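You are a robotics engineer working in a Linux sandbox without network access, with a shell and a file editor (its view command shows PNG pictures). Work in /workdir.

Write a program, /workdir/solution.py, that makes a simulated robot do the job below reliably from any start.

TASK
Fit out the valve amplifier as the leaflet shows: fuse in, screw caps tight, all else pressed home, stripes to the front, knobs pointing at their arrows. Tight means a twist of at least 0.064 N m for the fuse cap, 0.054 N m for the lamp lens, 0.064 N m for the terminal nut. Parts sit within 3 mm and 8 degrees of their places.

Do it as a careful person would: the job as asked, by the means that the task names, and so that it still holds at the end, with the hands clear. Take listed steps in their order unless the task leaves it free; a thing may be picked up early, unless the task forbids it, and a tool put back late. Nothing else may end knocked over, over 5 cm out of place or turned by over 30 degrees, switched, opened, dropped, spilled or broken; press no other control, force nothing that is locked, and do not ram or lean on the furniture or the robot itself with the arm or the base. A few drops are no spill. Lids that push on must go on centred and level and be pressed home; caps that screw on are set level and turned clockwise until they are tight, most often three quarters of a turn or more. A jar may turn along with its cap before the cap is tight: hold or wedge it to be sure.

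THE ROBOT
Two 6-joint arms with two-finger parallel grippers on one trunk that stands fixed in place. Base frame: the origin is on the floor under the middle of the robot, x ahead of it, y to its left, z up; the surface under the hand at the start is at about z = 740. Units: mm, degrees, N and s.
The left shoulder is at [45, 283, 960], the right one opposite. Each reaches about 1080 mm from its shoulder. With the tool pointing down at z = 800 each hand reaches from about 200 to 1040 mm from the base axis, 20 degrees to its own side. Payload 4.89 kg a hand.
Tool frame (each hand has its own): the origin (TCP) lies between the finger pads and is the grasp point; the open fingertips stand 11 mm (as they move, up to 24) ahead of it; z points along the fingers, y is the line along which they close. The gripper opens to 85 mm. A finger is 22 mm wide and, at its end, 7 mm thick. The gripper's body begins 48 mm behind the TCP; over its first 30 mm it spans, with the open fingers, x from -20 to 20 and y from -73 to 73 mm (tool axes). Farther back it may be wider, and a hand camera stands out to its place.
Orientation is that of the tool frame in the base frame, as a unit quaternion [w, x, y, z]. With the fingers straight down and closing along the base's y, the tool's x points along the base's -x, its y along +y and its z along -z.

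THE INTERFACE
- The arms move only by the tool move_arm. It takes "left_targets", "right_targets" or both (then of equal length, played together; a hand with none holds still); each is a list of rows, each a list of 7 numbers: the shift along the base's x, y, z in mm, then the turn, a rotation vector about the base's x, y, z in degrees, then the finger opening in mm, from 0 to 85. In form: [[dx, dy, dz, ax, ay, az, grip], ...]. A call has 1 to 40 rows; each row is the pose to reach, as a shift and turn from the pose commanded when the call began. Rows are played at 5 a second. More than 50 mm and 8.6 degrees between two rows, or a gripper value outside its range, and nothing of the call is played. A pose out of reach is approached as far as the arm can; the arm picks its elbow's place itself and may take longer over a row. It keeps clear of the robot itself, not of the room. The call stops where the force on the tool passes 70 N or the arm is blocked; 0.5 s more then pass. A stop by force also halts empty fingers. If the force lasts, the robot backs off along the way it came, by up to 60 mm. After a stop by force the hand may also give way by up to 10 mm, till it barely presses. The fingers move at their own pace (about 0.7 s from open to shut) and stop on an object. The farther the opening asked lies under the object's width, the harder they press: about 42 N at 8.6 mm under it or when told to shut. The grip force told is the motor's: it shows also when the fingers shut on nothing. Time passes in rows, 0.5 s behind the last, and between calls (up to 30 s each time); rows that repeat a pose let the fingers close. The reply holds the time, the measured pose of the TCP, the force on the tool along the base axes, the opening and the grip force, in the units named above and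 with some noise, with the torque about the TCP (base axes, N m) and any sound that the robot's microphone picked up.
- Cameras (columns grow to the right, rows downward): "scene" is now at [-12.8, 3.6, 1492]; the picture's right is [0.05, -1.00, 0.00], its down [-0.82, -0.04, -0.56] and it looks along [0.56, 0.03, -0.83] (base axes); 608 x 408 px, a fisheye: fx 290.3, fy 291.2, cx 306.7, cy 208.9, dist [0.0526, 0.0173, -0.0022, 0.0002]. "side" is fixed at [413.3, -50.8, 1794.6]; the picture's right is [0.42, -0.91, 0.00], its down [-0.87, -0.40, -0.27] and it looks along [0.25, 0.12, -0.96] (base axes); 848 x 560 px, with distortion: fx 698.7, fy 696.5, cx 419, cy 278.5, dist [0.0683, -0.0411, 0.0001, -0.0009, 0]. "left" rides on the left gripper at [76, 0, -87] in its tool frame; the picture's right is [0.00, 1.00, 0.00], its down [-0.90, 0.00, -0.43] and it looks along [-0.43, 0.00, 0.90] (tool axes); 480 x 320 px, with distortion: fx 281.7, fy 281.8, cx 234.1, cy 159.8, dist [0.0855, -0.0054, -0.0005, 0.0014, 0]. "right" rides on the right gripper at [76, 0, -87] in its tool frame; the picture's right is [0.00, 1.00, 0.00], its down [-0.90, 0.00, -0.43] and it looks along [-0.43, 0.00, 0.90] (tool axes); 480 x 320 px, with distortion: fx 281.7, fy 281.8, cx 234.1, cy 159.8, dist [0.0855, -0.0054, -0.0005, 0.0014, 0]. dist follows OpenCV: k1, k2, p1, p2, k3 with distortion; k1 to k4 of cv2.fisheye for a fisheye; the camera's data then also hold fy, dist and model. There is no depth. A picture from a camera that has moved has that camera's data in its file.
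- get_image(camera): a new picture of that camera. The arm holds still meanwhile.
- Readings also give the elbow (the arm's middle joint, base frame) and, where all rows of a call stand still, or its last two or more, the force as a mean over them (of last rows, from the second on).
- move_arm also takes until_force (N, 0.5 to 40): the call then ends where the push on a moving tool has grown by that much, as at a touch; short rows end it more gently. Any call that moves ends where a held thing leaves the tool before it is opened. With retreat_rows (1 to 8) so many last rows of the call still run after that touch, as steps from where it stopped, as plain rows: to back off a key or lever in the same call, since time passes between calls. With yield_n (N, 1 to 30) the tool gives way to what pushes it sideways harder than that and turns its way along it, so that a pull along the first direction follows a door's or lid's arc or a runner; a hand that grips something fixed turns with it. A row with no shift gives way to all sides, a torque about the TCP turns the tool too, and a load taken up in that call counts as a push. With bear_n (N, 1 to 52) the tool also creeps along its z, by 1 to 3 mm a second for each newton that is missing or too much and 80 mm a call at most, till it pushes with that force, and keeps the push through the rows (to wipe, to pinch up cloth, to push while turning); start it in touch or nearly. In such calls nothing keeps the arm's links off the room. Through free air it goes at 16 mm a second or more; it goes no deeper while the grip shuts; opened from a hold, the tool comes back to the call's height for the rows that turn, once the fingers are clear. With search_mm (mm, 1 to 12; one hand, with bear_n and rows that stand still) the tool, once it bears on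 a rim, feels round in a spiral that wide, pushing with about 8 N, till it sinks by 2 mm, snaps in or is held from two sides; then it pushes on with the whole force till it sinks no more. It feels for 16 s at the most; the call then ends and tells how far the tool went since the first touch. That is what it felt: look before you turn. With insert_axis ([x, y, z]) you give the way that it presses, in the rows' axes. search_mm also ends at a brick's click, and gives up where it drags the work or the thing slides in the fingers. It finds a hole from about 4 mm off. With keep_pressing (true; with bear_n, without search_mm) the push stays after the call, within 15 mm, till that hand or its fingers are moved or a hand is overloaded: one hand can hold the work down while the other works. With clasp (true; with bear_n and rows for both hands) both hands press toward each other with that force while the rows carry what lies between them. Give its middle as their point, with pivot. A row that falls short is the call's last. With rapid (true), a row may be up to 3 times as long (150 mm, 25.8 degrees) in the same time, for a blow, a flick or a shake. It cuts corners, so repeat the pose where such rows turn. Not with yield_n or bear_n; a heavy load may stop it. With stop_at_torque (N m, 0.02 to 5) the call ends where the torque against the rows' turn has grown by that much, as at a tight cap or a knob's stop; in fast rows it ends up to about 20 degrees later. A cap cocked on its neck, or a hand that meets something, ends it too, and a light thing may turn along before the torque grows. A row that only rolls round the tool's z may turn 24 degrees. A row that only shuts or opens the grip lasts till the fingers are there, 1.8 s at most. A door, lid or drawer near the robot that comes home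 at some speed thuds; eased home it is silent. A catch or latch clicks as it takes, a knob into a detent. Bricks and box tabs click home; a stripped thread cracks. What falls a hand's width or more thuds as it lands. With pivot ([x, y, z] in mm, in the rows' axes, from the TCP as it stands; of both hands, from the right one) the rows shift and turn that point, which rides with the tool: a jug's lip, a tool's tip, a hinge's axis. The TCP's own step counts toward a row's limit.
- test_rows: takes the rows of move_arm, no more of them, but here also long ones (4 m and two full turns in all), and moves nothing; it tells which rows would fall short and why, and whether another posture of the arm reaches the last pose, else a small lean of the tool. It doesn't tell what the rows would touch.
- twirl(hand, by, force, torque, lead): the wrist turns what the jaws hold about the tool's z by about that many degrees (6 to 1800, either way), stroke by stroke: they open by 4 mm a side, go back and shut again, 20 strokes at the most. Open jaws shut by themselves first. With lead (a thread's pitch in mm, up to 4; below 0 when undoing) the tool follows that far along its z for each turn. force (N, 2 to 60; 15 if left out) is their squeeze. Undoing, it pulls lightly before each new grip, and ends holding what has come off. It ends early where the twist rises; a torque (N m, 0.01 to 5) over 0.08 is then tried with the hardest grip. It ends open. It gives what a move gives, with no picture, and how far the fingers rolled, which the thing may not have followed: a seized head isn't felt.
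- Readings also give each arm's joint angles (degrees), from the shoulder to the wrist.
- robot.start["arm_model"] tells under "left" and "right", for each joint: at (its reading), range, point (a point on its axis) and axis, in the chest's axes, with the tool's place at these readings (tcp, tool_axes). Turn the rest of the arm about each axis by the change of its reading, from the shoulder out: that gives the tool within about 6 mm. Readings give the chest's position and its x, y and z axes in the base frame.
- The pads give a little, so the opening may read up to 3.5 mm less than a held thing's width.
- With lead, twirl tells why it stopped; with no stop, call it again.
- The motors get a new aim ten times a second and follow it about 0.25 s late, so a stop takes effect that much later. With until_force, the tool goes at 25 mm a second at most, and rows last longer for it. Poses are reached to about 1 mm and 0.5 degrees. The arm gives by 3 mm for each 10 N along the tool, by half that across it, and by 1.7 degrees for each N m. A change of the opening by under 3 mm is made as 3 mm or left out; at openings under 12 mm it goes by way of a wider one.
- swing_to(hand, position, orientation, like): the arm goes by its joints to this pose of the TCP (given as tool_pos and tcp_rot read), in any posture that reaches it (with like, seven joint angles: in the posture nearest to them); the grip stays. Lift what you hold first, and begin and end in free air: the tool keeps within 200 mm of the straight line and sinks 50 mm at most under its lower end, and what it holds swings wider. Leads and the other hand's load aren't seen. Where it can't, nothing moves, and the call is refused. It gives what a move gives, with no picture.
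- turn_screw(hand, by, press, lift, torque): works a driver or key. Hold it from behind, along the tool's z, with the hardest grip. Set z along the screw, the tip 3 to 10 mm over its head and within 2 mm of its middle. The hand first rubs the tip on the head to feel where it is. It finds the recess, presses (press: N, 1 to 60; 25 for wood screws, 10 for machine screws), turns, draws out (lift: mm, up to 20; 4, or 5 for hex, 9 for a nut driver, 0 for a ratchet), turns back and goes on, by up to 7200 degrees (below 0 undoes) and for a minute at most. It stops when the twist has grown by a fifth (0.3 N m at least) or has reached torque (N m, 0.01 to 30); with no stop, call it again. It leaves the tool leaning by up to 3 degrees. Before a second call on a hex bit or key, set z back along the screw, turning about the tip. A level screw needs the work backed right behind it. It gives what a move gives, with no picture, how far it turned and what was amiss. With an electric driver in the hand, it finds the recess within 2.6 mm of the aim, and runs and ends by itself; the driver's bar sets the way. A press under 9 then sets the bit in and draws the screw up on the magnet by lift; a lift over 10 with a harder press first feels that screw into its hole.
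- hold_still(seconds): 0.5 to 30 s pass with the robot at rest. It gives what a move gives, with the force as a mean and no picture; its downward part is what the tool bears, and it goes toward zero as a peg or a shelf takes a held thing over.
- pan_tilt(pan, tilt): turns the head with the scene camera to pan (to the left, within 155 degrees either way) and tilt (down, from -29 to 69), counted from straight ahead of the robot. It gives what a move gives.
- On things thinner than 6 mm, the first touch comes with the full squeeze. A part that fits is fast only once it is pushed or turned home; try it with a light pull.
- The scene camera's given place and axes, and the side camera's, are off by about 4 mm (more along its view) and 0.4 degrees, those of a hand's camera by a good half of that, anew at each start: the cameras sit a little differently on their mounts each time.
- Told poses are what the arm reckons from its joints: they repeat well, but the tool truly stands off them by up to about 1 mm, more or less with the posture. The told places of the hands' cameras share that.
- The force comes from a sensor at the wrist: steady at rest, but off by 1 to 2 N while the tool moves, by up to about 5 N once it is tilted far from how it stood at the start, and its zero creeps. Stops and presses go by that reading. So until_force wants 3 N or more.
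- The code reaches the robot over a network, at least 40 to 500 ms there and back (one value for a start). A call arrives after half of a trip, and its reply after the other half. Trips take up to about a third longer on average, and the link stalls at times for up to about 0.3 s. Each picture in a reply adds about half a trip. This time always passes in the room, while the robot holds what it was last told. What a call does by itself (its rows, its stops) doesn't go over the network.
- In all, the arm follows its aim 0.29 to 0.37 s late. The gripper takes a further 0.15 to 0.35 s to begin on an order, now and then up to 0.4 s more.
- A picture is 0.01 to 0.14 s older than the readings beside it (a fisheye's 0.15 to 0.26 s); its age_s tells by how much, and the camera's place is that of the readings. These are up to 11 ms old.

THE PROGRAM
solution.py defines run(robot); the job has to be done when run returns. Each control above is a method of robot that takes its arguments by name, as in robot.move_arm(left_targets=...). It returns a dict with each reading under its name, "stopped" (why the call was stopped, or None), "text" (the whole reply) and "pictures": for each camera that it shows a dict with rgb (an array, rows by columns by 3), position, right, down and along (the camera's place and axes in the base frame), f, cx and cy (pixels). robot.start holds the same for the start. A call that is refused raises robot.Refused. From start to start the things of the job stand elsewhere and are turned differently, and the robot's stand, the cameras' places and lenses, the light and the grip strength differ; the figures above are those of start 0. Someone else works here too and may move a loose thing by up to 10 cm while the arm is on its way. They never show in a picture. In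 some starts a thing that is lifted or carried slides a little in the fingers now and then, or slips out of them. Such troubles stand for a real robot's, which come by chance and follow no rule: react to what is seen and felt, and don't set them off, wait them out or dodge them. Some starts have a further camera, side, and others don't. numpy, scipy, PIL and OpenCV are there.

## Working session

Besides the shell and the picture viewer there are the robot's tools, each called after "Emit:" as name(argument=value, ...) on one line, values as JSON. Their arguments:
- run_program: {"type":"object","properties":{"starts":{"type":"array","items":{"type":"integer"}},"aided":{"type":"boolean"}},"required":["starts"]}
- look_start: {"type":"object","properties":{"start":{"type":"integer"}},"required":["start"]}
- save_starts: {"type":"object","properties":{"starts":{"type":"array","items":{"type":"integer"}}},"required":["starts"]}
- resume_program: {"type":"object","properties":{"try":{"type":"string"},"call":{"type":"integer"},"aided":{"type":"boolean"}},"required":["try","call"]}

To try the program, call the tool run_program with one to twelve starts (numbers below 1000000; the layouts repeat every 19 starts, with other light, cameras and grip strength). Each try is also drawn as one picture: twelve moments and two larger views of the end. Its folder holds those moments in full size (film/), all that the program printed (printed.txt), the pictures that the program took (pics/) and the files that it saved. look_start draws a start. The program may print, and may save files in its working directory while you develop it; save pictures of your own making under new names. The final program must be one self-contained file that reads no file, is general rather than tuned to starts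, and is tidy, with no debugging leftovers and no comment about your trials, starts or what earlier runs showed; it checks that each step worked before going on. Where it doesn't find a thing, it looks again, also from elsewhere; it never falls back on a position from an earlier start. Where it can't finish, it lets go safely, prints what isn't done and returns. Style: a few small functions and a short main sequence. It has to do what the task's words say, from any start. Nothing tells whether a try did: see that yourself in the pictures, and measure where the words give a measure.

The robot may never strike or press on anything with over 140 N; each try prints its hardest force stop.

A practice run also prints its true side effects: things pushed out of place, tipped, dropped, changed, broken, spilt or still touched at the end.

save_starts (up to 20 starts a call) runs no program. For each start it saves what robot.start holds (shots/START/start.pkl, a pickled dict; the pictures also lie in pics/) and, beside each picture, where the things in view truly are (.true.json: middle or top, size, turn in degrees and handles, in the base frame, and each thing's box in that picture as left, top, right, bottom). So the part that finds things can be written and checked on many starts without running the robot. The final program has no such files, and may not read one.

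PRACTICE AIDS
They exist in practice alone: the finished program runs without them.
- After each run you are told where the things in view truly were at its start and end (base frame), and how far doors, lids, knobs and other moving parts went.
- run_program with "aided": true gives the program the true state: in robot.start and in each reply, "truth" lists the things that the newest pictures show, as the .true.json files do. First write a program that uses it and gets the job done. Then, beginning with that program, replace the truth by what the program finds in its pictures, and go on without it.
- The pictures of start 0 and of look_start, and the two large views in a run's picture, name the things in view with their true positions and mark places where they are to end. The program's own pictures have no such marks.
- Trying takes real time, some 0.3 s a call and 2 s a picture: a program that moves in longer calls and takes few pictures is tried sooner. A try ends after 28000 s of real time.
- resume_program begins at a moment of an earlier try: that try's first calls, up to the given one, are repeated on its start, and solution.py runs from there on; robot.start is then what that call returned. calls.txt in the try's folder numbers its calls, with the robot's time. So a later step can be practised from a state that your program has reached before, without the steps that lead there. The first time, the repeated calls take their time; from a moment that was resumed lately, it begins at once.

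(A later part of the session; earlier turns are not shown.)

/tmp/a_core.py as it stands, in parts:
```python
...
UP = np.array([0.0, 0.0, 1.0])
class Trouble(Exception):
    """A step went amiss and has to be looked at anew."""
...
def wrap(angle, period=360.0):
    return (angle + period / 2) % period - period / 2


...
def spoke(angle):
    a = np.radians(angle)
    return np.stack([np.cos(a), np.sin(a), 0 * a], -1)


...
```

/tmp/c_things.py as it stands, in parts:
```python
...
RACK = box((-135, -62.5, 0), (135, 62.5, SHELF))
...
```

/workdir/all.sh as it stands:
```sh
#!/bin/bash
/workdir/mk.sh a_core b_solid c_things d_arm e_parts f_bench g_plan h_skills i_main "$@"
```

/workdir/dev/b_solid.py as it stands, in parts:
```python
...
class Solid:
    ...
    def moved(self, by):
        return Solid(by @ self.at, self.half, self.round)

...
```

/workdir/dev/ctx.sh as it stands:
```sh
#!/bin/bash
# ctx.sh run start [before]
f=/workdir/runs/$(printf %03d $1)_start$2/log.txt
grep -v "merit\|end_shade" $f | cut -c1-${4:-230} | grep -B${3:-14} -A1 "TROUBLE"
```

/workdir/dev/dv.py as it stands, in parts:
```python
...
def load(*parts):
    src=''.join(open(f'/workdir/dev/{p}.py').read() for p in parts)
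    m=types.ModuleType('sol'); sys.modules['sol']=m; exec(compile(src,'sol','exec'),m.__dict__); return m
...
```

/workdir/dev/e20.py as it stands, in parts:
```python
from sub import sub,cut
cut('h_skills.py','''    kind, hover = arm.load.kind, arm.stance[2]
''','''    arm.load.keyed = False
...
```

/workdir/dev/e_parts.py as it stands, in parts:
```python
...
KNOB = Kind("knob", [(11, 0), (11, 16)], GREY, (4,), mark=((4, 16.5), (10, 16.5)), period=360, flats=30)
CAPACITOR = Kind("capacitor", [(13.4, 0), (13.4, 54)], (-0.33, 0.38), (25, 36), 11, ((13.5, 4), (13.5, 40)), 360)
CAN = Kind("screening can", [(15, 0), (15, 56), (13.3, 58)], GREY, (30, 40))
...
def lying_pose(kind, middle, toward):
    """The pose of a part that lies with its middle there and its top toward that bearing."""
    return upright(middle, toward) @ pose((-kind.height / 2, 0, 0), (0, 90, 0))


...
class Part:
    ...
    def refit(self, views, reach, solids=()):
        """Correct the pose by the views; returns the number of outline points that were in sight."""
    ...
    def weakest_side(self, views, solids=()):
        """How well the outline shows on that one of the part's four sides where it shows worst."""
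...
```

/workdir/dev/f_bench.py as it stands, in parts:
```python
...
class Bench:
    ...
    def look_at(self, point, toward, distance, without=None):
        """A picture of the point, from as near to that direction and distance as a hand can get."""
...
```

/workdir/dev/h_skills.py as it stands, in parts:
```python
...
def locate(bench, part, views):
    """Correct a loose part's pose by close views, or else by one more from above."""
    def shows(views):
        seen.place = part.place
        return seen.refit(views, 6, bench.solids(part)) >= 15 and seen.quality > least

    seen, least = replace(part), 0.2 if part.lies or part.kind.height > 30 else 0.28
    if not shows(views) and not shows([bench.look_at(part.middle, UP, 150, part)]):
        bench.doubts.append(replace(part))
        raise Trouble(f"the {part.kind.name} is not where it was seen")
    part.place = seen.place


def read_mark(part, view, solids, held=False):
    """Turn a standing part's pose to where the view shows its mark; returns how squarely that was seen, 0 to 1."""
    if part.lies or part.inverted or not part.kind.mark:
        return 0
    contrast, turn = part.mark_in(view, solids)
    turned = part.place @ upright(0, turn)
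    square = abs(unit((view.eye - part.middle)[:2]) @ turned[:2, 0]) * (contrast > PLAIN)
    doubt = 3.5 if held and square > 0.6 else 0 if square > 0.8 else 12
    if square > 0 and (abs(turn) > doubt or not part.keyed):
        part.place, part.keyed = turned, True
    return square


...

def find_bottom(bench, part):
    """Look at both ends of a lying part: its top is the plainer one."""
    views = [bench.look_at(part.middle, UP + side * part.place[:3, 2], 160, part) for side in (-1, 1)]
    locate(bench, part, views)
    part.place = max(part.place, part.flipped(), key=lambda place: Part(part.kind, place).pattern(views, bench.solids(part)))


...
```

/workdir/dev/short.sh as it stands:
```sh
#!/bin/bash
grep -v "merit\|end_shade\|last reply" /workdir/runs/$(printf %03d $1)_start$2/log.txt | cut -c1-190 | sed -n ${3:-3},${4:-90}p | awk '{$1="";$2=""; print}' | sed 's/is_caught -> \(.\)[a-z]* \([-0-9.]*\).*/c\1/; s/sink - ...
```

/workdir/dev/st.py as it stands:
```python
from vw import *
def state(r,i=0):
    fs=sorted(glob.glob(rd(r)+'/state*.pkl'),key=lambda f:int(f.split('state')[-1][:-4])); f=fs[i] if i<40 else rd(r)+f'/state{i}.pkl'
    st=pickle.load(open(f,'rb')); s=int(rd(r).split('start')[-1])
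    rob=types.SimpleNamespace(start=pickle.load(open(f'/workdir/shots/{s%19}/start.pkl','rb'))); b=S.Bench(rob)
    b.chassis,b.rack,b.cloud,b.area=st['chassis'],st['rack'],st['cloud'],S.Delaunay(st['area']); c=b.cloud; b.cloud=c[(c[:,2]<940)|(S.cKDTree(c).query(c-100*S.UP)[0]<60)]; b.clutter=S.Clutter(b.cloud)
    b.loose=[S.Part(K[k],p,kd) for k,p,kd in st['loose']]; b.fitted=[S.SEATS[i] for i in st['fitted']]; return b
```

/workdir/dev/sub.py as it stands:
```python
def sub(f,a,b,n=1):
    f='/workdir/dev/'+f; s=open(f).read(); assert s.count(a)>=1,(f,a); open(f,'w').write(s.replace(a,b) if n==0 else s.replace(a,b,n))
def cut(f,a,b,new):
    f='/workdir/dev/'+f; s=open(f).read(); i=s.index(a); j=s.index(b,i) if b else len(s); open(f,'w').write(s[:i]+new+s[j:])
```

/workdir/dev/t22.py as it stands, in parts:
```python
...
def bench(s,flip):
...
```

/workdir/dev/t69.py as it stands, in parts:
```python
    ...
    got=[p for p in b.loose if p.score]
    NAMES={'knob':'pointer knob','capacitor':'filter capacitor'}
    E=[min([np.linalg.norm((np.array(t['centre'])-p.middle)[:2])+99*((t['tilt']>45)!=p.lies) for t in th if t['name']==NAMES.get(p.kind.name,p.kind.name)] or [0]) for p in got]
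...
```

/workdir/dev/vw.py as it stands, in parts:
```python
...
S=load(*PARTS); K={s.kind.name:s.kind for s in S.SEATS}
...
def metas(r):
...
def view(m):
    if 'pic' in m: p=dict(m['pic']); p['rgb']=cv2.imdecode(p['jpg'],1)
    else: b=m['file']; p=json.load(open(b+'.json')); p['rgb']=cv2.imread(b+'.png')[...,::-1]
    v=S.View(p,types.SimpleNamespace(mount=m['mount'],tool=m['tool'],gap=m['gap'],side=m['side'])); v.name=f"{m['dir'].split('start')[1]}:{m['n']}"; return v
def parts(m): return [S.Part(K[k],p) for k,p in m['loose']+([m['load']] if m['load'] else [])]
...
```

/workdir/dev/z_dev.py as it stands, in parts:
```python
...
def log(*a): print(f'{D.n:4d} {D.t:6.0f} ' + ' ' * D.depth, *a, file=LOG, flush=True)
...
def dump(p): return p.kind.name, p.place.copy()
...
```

View /workdir/pics/a.png

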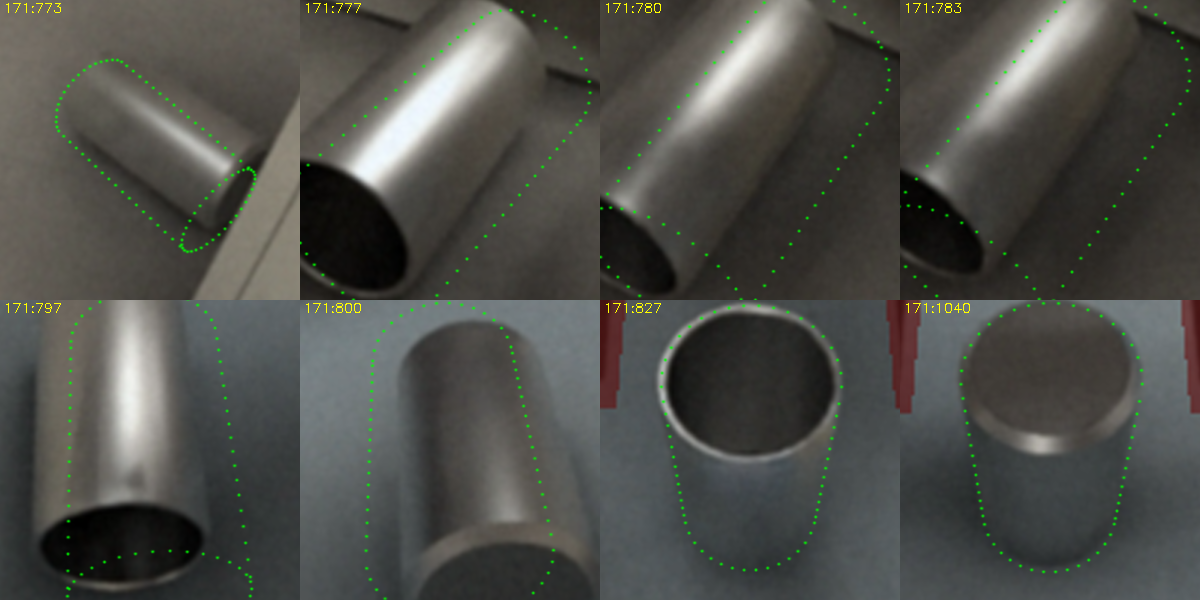

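```bash
cd /workdir/dev; cat > t71.py <<'E'
from st import *
import re,time
NAMES={'knob':'pointer knob','capacitor':'filter capacitor'}
rng=np.random.default_rng(1); R=[]
for d in sorted(glob.glob('/workdir/runs/03[678]_start*'))[int(sys.argv[1])::2]:
    M=metas(d); ks=sorted(M)
    for l in open(d+'/log.txt'):
        m=re.match(r' *(\d+) .*refit -> ([a-z ]+) \[(.*?)\] L(\S*) q([\d.]+) \| err \[(.*?)\] yaw (\S+) tilt 90 n(\d+)',l)
        if not m or int(m[1]) not in M: continue
        n=int(m[1]); k=K[m[2]]; c=np.array(m[3].split(),float); e=np.array(m[6].split(),float)
        if np.linalg.norm(e)>20: continue
        me=M[n]; i=ks.index(n); vs=[view(M[j]) for j in ([ks[i-1],n] if me['tag']=='find_bottom' else [n])]
        yaw=float(m[7])+90; yaw+=180*(abs(S.wrap(yaw-float(m[4])))>90); cen=c-e; cen[2]=740+k.radius
        if k.pins and np.linalg.norm(e)>7: yaw+=180
        true=S.Part(k,S.lying_pose(k,cen+S.spoke(yaw)*k.pins/2,yaw))
        solids=[s.moved(me['chassis']) for s in S.CHASSIS]+[S.RACK.moved(me['rack'])]+[s for p in parts(me) if np.linalg.norm(p.middle-true.middle)>25 for s in p.solids()]
        for size in (2,12):
            p0=S.lying_pose(k,true.middle+np.r_[rng.uniform(-size,size,2),0],yaw+rng.uniform(-size,size)); row=[]
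            for reach in (6,12,16):
                p=S.Part(k,p0); p.refit(vs,reach,solids); row.append((np.linalg.norm(p.middle-true.middle),p.quality,p.weakest_side(vs,solids)))
            R.append((k.name,len(vs),size,np.array(row),d.split('/')[-1]+':%d'%n))
pickle.dump(R,open(f'ds/l{sys.argv[1]}.pk','wb'))
E
export OMP_NUM_THREADS=1 OPENBLAS_NUM_THREADS=1; time (python t71.py 0 & python t71.py 1; wait); cat > t72.py <<'E'
import pickle,numpy as np
R=pickle.load(open('ds/l0.pk','rb'))+pickle.load(open('ds/l1.pk','rb'))
for k in sorted({r[0] for r in R}):
  for nv in (1,2):
    for size in (2,12):
        X=np.array([r[3] for r in R if r[:3]==(k,nv,size)]); 
        if not len(X): continue
        i=np.arange(len(X)); bad=lambda e:int((e>4).sum())
        print(k,nv,size,len(X),'bad by reach',[bad(X[:,j,0]) for j in range(3)],'best q of 6,12',bad(X[i,X[:,:2,1].argmax(1),0]),'6,16',bad(X[i,2*X[:,::2,1].argmax(1),0]),'all',bad(X[i,X[:,:,1].argmax(1),0]),'q+w all',bad(X[i,X[:,:,1:].sum(2).argmax(1),0]),
          'q good min %.2f'%X[...,1][X[...,0]<4].min(),'q bad max %.2f'%X[...,1][X[...,0]>4].max(initial=0))
E
python t72.py
```

```text
capacitor 1 2 90 bad by reach [3, 5, 9] best q of 6,12 3 6,16 2 all 2 q+w all 2 q good min 0.32 q bad max 0.52
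capacitor 1 12 90 bad by reach [49, 20, 17] best q of 6,12 19 6,16 14 all 11 q+w all 11 q good min 0.22 q bad max 0.48
capacitor 2 2 90 bad by reach [3, 2, 4] best q of 6,12 2 6,16 2 all 2 q+w all 2 q good min 0.29 q bad max 0.34
capacitor 2 12 90 bad by reach [40, 13, 8] best q of 6,12 12 6,16 7 all 4 q+w all 4 q good min 0.19 q bad max 0.39
fuse cap 1 2 10 bad by reach [8, 9, 9] best q of 6,12 9 6,16 9 all 9 q+w all 9 q good min 0.39 q bad max 0.47
real	0m19.048s
user	0m37.125s
sys	0m0.342s
Traceback (most recent call last):
  File "/workdir/dev/t72.py", line 10, in <module>
    'q good min %.2f'%X[...,1][X[...,0]<4].min(),'q bad max %.2f'%X[...,1][X[...,0]>4].max(initial=0))
                      ~~~~~~~~~~~~~~~~~~~~~~~~^^
ValueError: zero-size array to reduction operation minimum which has no identity
```

```bash
cd /workdir/dev; sed -i "s/X\[...,0\]<4\].min()/X[...,0]<4].min(initial=1)/" t72.py; python t72.py | tail -8; grep -h "refit -> fuse cap.* L" ../runs/03[678]*/log.txt | cut -c1-150 | grep -v "err \[ *-*[0-9][0-9]"; python - <<'E'
import pickle,numpy as np
R=pickle.load(open('ds/l0.pk','rb'))+pickle.load(open('ds/l1.pk','rb'))
for r in R:
    if r[0]=='fuse cap' and r[2]==2: print(r[4],r[1],r[3][:,:2].round(2).tolist())
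E
```

```text
fuse cap 1 2 10 bad by reach [8, 9, 9] best q of 6,12 9 6,16 9 all 9 q+w all 9 q good min 0.39 q bad max 0.47
fuse cap 1 12 10 bad by reach [10, 10, 10] best q of 6,12 10 6,16 10 all 10 q+w all 10 q good min 1.00 q bad max 0.47
fuse cap 2 2 9 bad by reach [8, 8, 7] best q of 6,12 8 6,16 7 all 7 q+w all 8 q good min 0.24 q bad max 0.29
fuse cap 2 12 9 bad by reach [8, 8, 8] best q of 6,12 8 6,16 8 all 8 q+w all 8 q good min 0.45 q bad max 0.34
screening can 1 2 88 bad by reach [48, 69, 72] best q of 6,12 65 6,16 65 all 66 q+w all 65 q good min 0.13 q bad max 0.41
screening can 1 12 88 bad by reach [74, 70, 71] best q of 6,12 70 6,16 71 all 67 q+w all 67 q good min 0.15 q bad max 0.42
screening can 2 2 87 bad by reach [52, 66, 71] best q of 6,12 66 6,16 67 all 68 q+w all 67 q good min 0.12 q bad max 0.30
screening can 2 12 87 bad by reach [73, 68, 69] best q of 6,12 69 6,16 68 all 68 q+w all 68 q good min 0.14 q bad max 0.29
 165    248    refit -> fuse cap [ 747.  -447.7  749.1] L83 q0.45 | err [-0.   0.3  0.1] yaw 84 tilt 90 n150
 168    255    refit -> fuse cap [ 746.9 -452.3  749.1] L85 q0.51 | err [-0.1 -4.3  0.1] yaw 84 tilt 90 n61
 170    260    refit -> fuse cap [ 747.1 -450.7  749.1] L84 q0.55 | err [ 0.1 -2.7  0.1] yaw 84 tilt 90 n60
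 169    251    refit -> fuse cap [ 498.7 -373.6  749.1] L81 q0.51 | err [0.7 0.4 0.1] yaw 80 tilt 90 n144
 173    264    refit -> fuse cap [ 499.2 -373.7  749.1] L79 q0.61 | err [1.2 0.3 0.1] yaw 80 tilt 90 n82
 168    291    refit -> fuse cap [ 509.7 -318.   749.1] L20 q0.55 | err [-0.3 -0.   0.1] yaw -160 tilt 90 n156
 171    309    refit -> fuse cap [ 509.7 -318.   749.1] L-160 q0.52 | err [-0.3  0.   0.1] yaw -160 tilt 90 n84
 186    338    refit -> fuse cap [ 525.  -286.4  749.1] L-161 q0.56 | err [-0.   0.6  0.1] yaw 106 tilt 88 n150
 193    358    refit -> fuse cap [ 525.2 -286.   749.1] L-160 q0.52 | err [0.2 1.  0.1] yaw 106 tilt 88 n69
 169    251    refit -> fuse cap [ 608.6 -113.   749.1] L55 q0.48 | err [ 0.6 -0.   0.1] yaw -124 tilt 90 n150
 172    264    refit -> fuse cap [ 609.3 -113.1  749.1] L-125 q0.57 | err [ 1.3 -0.1  0.1] yaw -124 tilt 90 n82
 236    453    refit -> fuse cap [ 735.3 -360.6  749.1] L95 q0.57 | err [ 0.3 -0.6  0.1] yaw -171 tilt 88 n144
 240    466    refit -> fuse cap [ 735.2 -360.7  749.1] L95 q0.59 | err [ 0.2 -0.7  0.1] yaw -171 tilt 88 n82
 166    284    refit -> fuse cap [ 686.8 -149.6  749.1] L0 q0.42 | err [-0.2  0.4  0.1] yaw -180 tilt 90 n157
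 173    307    refit -> fuse cap [ 687.2 -148.4  749.1] L179 q0.55 | err [0.2 1.6 0.1] yaw -180 tilt 90 n64
 189    342    refit -> fuse cap [ 611.6 -186.8  749.1] L104 q0.44 | err [0.6 0.2 0.1] yaw -160 tilt 88 n144
 192    348    refit -> fuse cap [ 611.4 -187.2  749.1] L104 q0.50 | err [ 0.4 -0.2  0.1] yaw -160 tilt 88 n69
 164    274    refit -> fuse cap [ 511.6 -317.7  749.1] L23 q0.32 | err [1.6 0.3 0.1] yaw -160 tilt 90 n150
 172    295    refit -> fuse cap [ 511.8 -316.8  749.1] L-160 q0.49 | err [1.8 1.2 0.1] yaw -160 tilt 90 n69
 164    229    refit -> fuse cap [ 687.9 -149.6  749.1] L-1 q0.39 | err [0.9 0.4 0.1] yaw -180 tilt 90 n157
 173    254    refit -> fuse cap [ 686.8 -150.   749.1] L180 q0.52 | err [-0.2 -0.   0.1] yaw -180 tilt 90 n64
 189    284    refit -> fuse cap [ 611.4 -185.8  749.1] L105 q0.46 | err [0.4 0.2 0.1] yaw -164 tilt 90 n144
 192    289    refit -> fuse cap [ 611.5 -187.4  749.1] L105 q0.53 | err [ 0.5 -1.4  0.1] yaw -164 tilt 90 n69
 168    278    refit -> fuse cap [ 608.6 -112.9  749.1] L56 q0.43 | err [0.6 0.1 0.1] yaw -124 tilt 90 n150
 171    291    refit -> fuse cap [ 609.  -113.4  749.1] L-124 q0.49 | err [ 1.  -0.4  0.1] yaw -124 tilt 90 n82
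037_start155:169 2 [[4.27, 0.24], [7.53, 0.19], [4.04, 0.24]]
037_start155:172 1 [[4.37, 0.35], [11.15, 0.34], [5.17, 0.36]]
038_start153:166 2 [[7.71, 0.22], [9.6, 0.2], [2.37, 0.24]]
038_start153:173 1 [[4.32, 0.31], [4.29, 0.31], [4.27, 0.31]]
038_start167:164 2 [[4.03, 0.25], [10.67, 0.2], [6.81, 0.21]]
038_start167:172 1 [[4.49, 0.32], [5.63, 0.3], [4.49, 0.33]]
036_start139:165 2 [[9.67, 0.22], [11.9, 0.24], [11.12, 0.25]]
036_start139:168 1 [[5.3, 0.22], [11.77, 0.34], [13.41, 0.23]]
036_start139:170 1 [[5.68, 0.23], [11.0, 0.23], [18.95, 0.27]]
036_start143:169 2 [[9.83, 0.24], [10.02, 0.24], [10.59, 0.24]]
036_start143:173 1 [[7.43, 0.34], [7.44, 0.34], [7.44, 0.34]]
037_start148:168 2 [[4.45, 0.29], [10.46, 0.24], [8.16, 0.29]]
037_start148:171 1 [[3.74, 0.39], [8.64, 0.47], [10.05, 0.42]]
038_start172:164 2 [[7.88, 0.25], [9.66, 0.23], [9.97, 0.24]]
038_start172:173 1 [[4.45, 0.33], [10.07, 0.27], [6.95, 0.28]]
038_start172:189 2 [[0.44, 0.46], [0.44, 0.45], [0.37, 0.45]]
038_start172:192 1 [[1.52, 0.53], [1.52, 0.53], [1.52, 0.53]]
038_start174:168 2 [[5.24, 0.25], [6.51, 0.24], [4.86, 0.23]]
038_start174:171 1 [[4.0, 0.31], [8.27, 0.3], [9.7, 0.31]]
```

```bash
cd /workdir/dev; sed -i 's/yaw=float(m\[7\])+90; yaw+=180\*(abs(S.wrap(yaw-float(m\[4\])))>90);/yaw=float(m[4]);/' t71.py; export OMP_NUM_THREADS=1 OPENBLAS_NUM_THREADS=1; python t71.py 0 & python t71.py 1; wait; python t72.py
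```

```text
capacitor 1 2 90 bad by reach [0, 4, 6] best q of 6,12 0 6,16 0 all 0 q+w all 0 q good min 0.34 q bad max 0.52
capacitor 1 12 90 bad by reach [46, 15, 15] best q of 6,12 13 6,16 11 all 8 q+w all 8 q good min 0.26 q bad max 0.48
capacitor 2 2 90 bad by reach [0, 0, 3] best q of 6,12 0 6,16 0 all 0 q+w all 0 q good min 0.37 q bad max 0.36
capacitor 2 12 90 bad by reach [41, 11, 8] best q of 6,12 10 6,16 6 all 2 q+w all 2 q good min 0.23 q bad max 0.39
fuse cap 1 2 10 bad by reach [0, 1, 1] best q of 6,12 0 6,16 0 all 0 q+w all 0 q good min 0.47 q bad max 0.36
fuse cap 1 12 10 bad by reach [8, 3, 2] best q of 6,12 3 6,16 2 all 2 q+w all 2 q good min 0.34 q bad max 0.36
fuse cap 2 2 9 bad by reach [0, 0, 1] best q of 6,12 0 6,16 0 all 0 q+w all 0 q good min 0.30 q bad max 0.22
fuse cap 2 12 9 bad by reach [4, 0, 0] best q of 6,12 0 6,16 0 all 0 q+w all 0 q good min 0.24 q bad max 0.22
screening can 1 2 88 bad by reach [0, 8, 23] best q of 6,12 0 6,16 0 all 0 q+w all 0 q good min 0.28 q bad max 0.41
screening can 1 12 88 bad by reach [46, 18, 18] best q of 6,12 15 6,16 15 all 7 q+w all 7 q good min 0.23 q bad max 0.42
screening can 2 2 87 bad by reach [0, 1, 12] best q of 6,12 0 6,16 0 all 0 q+w all 0 q good min 0.23 q bad max 0.32
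screening can 2 12 87 bad by reach [38, 8, 6] best q of 6,12 6 6,16 6 all 0 q+w all 0 q good min 0.21 q bad max 0.36
```

```bash
cd /workdir/dev; cat > e21.py <<'E'
from sub import sub,cut
cut('h_skills.py','''    def shows(views):''','''def read_mark''','''    def shows(views):
        best = least = 0.18 if part.lies or part.kind.height > 30 else 0.26
        for reach in (6, 11, 16) if part.lies else (6,):
            seen = replace(before)
            if seen.refit(views, reach, bench.solids(part)) >= 15 and seen.quality - reach / 300 > best:
                part.place, best = seen.place, seen.quality - reach / 300
        return best > least

    before = replace(part)
    if not shows(views) and not shows([bench.look_at(part.middle, UP, 150, part)]):
        bench.doubts.append(before)
        raise Trouble(f"the {part.kind.name} is not where it was seen")


''')
E
python e21.py; cd ..; ./all.sh z_dev; python -c "import solution"; for s in 164 167 169; do dev/ctx.sh 38 $s 3 170 | grep -v "last reply"; done
```

```text
 241    616   take_hold right [ 536.  -250.1  768.2    0.     0. ] w15 o29 c10.6 to [619.6 -54.8 794.6]
 248    628    refit -> black nut [ 532.5 -250.9  748. ] S0 q0.22 n60
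 251    635    refit -> black nut [ 537.2 -249.3  748. ] S0 q0.21 n48
 251    635  TROUBLE the black nut is not where it was seen ['run', 'fill_all', 'fill', 'advance', 'take_hold', 'locate']
 259    626   take_hold right [ 477.4 -192.9  768.2   15.     0. ] w15 o29 c10.6 to [ 744.2 -100.8  795.8]
 264    635    refit -> black nut [ 481.9 -191.9  748. ] S0 q0.16 n63
 267    642    refit -> black nut [ 478.8 -191.6  748. ] S0 q0.13 n47
 267    642  TROUBLE the black nut is not where it was seen ['run', 'fill_all', 'fill', 'advance', 'take_hold', 'locate']
 386   1225   find_mark 
 391   1233    refit -> knob [ 656.9 -220.1  748. ] S0 q0.14 | err [ 33.9 -35.1   0. ] dyaw 26 tilt 0 n57
 394   1238    refit -> knob [ 662.  -216.7  748. ] S0 q0.15 | err [ 39.  -31.7   0. ] dyaw 26 tilt 0 n36
 394   1238  TROUBLE the knob is not where it was seen ['run', 'fill_all', 'fill', 'find_mark', 'locate']
```

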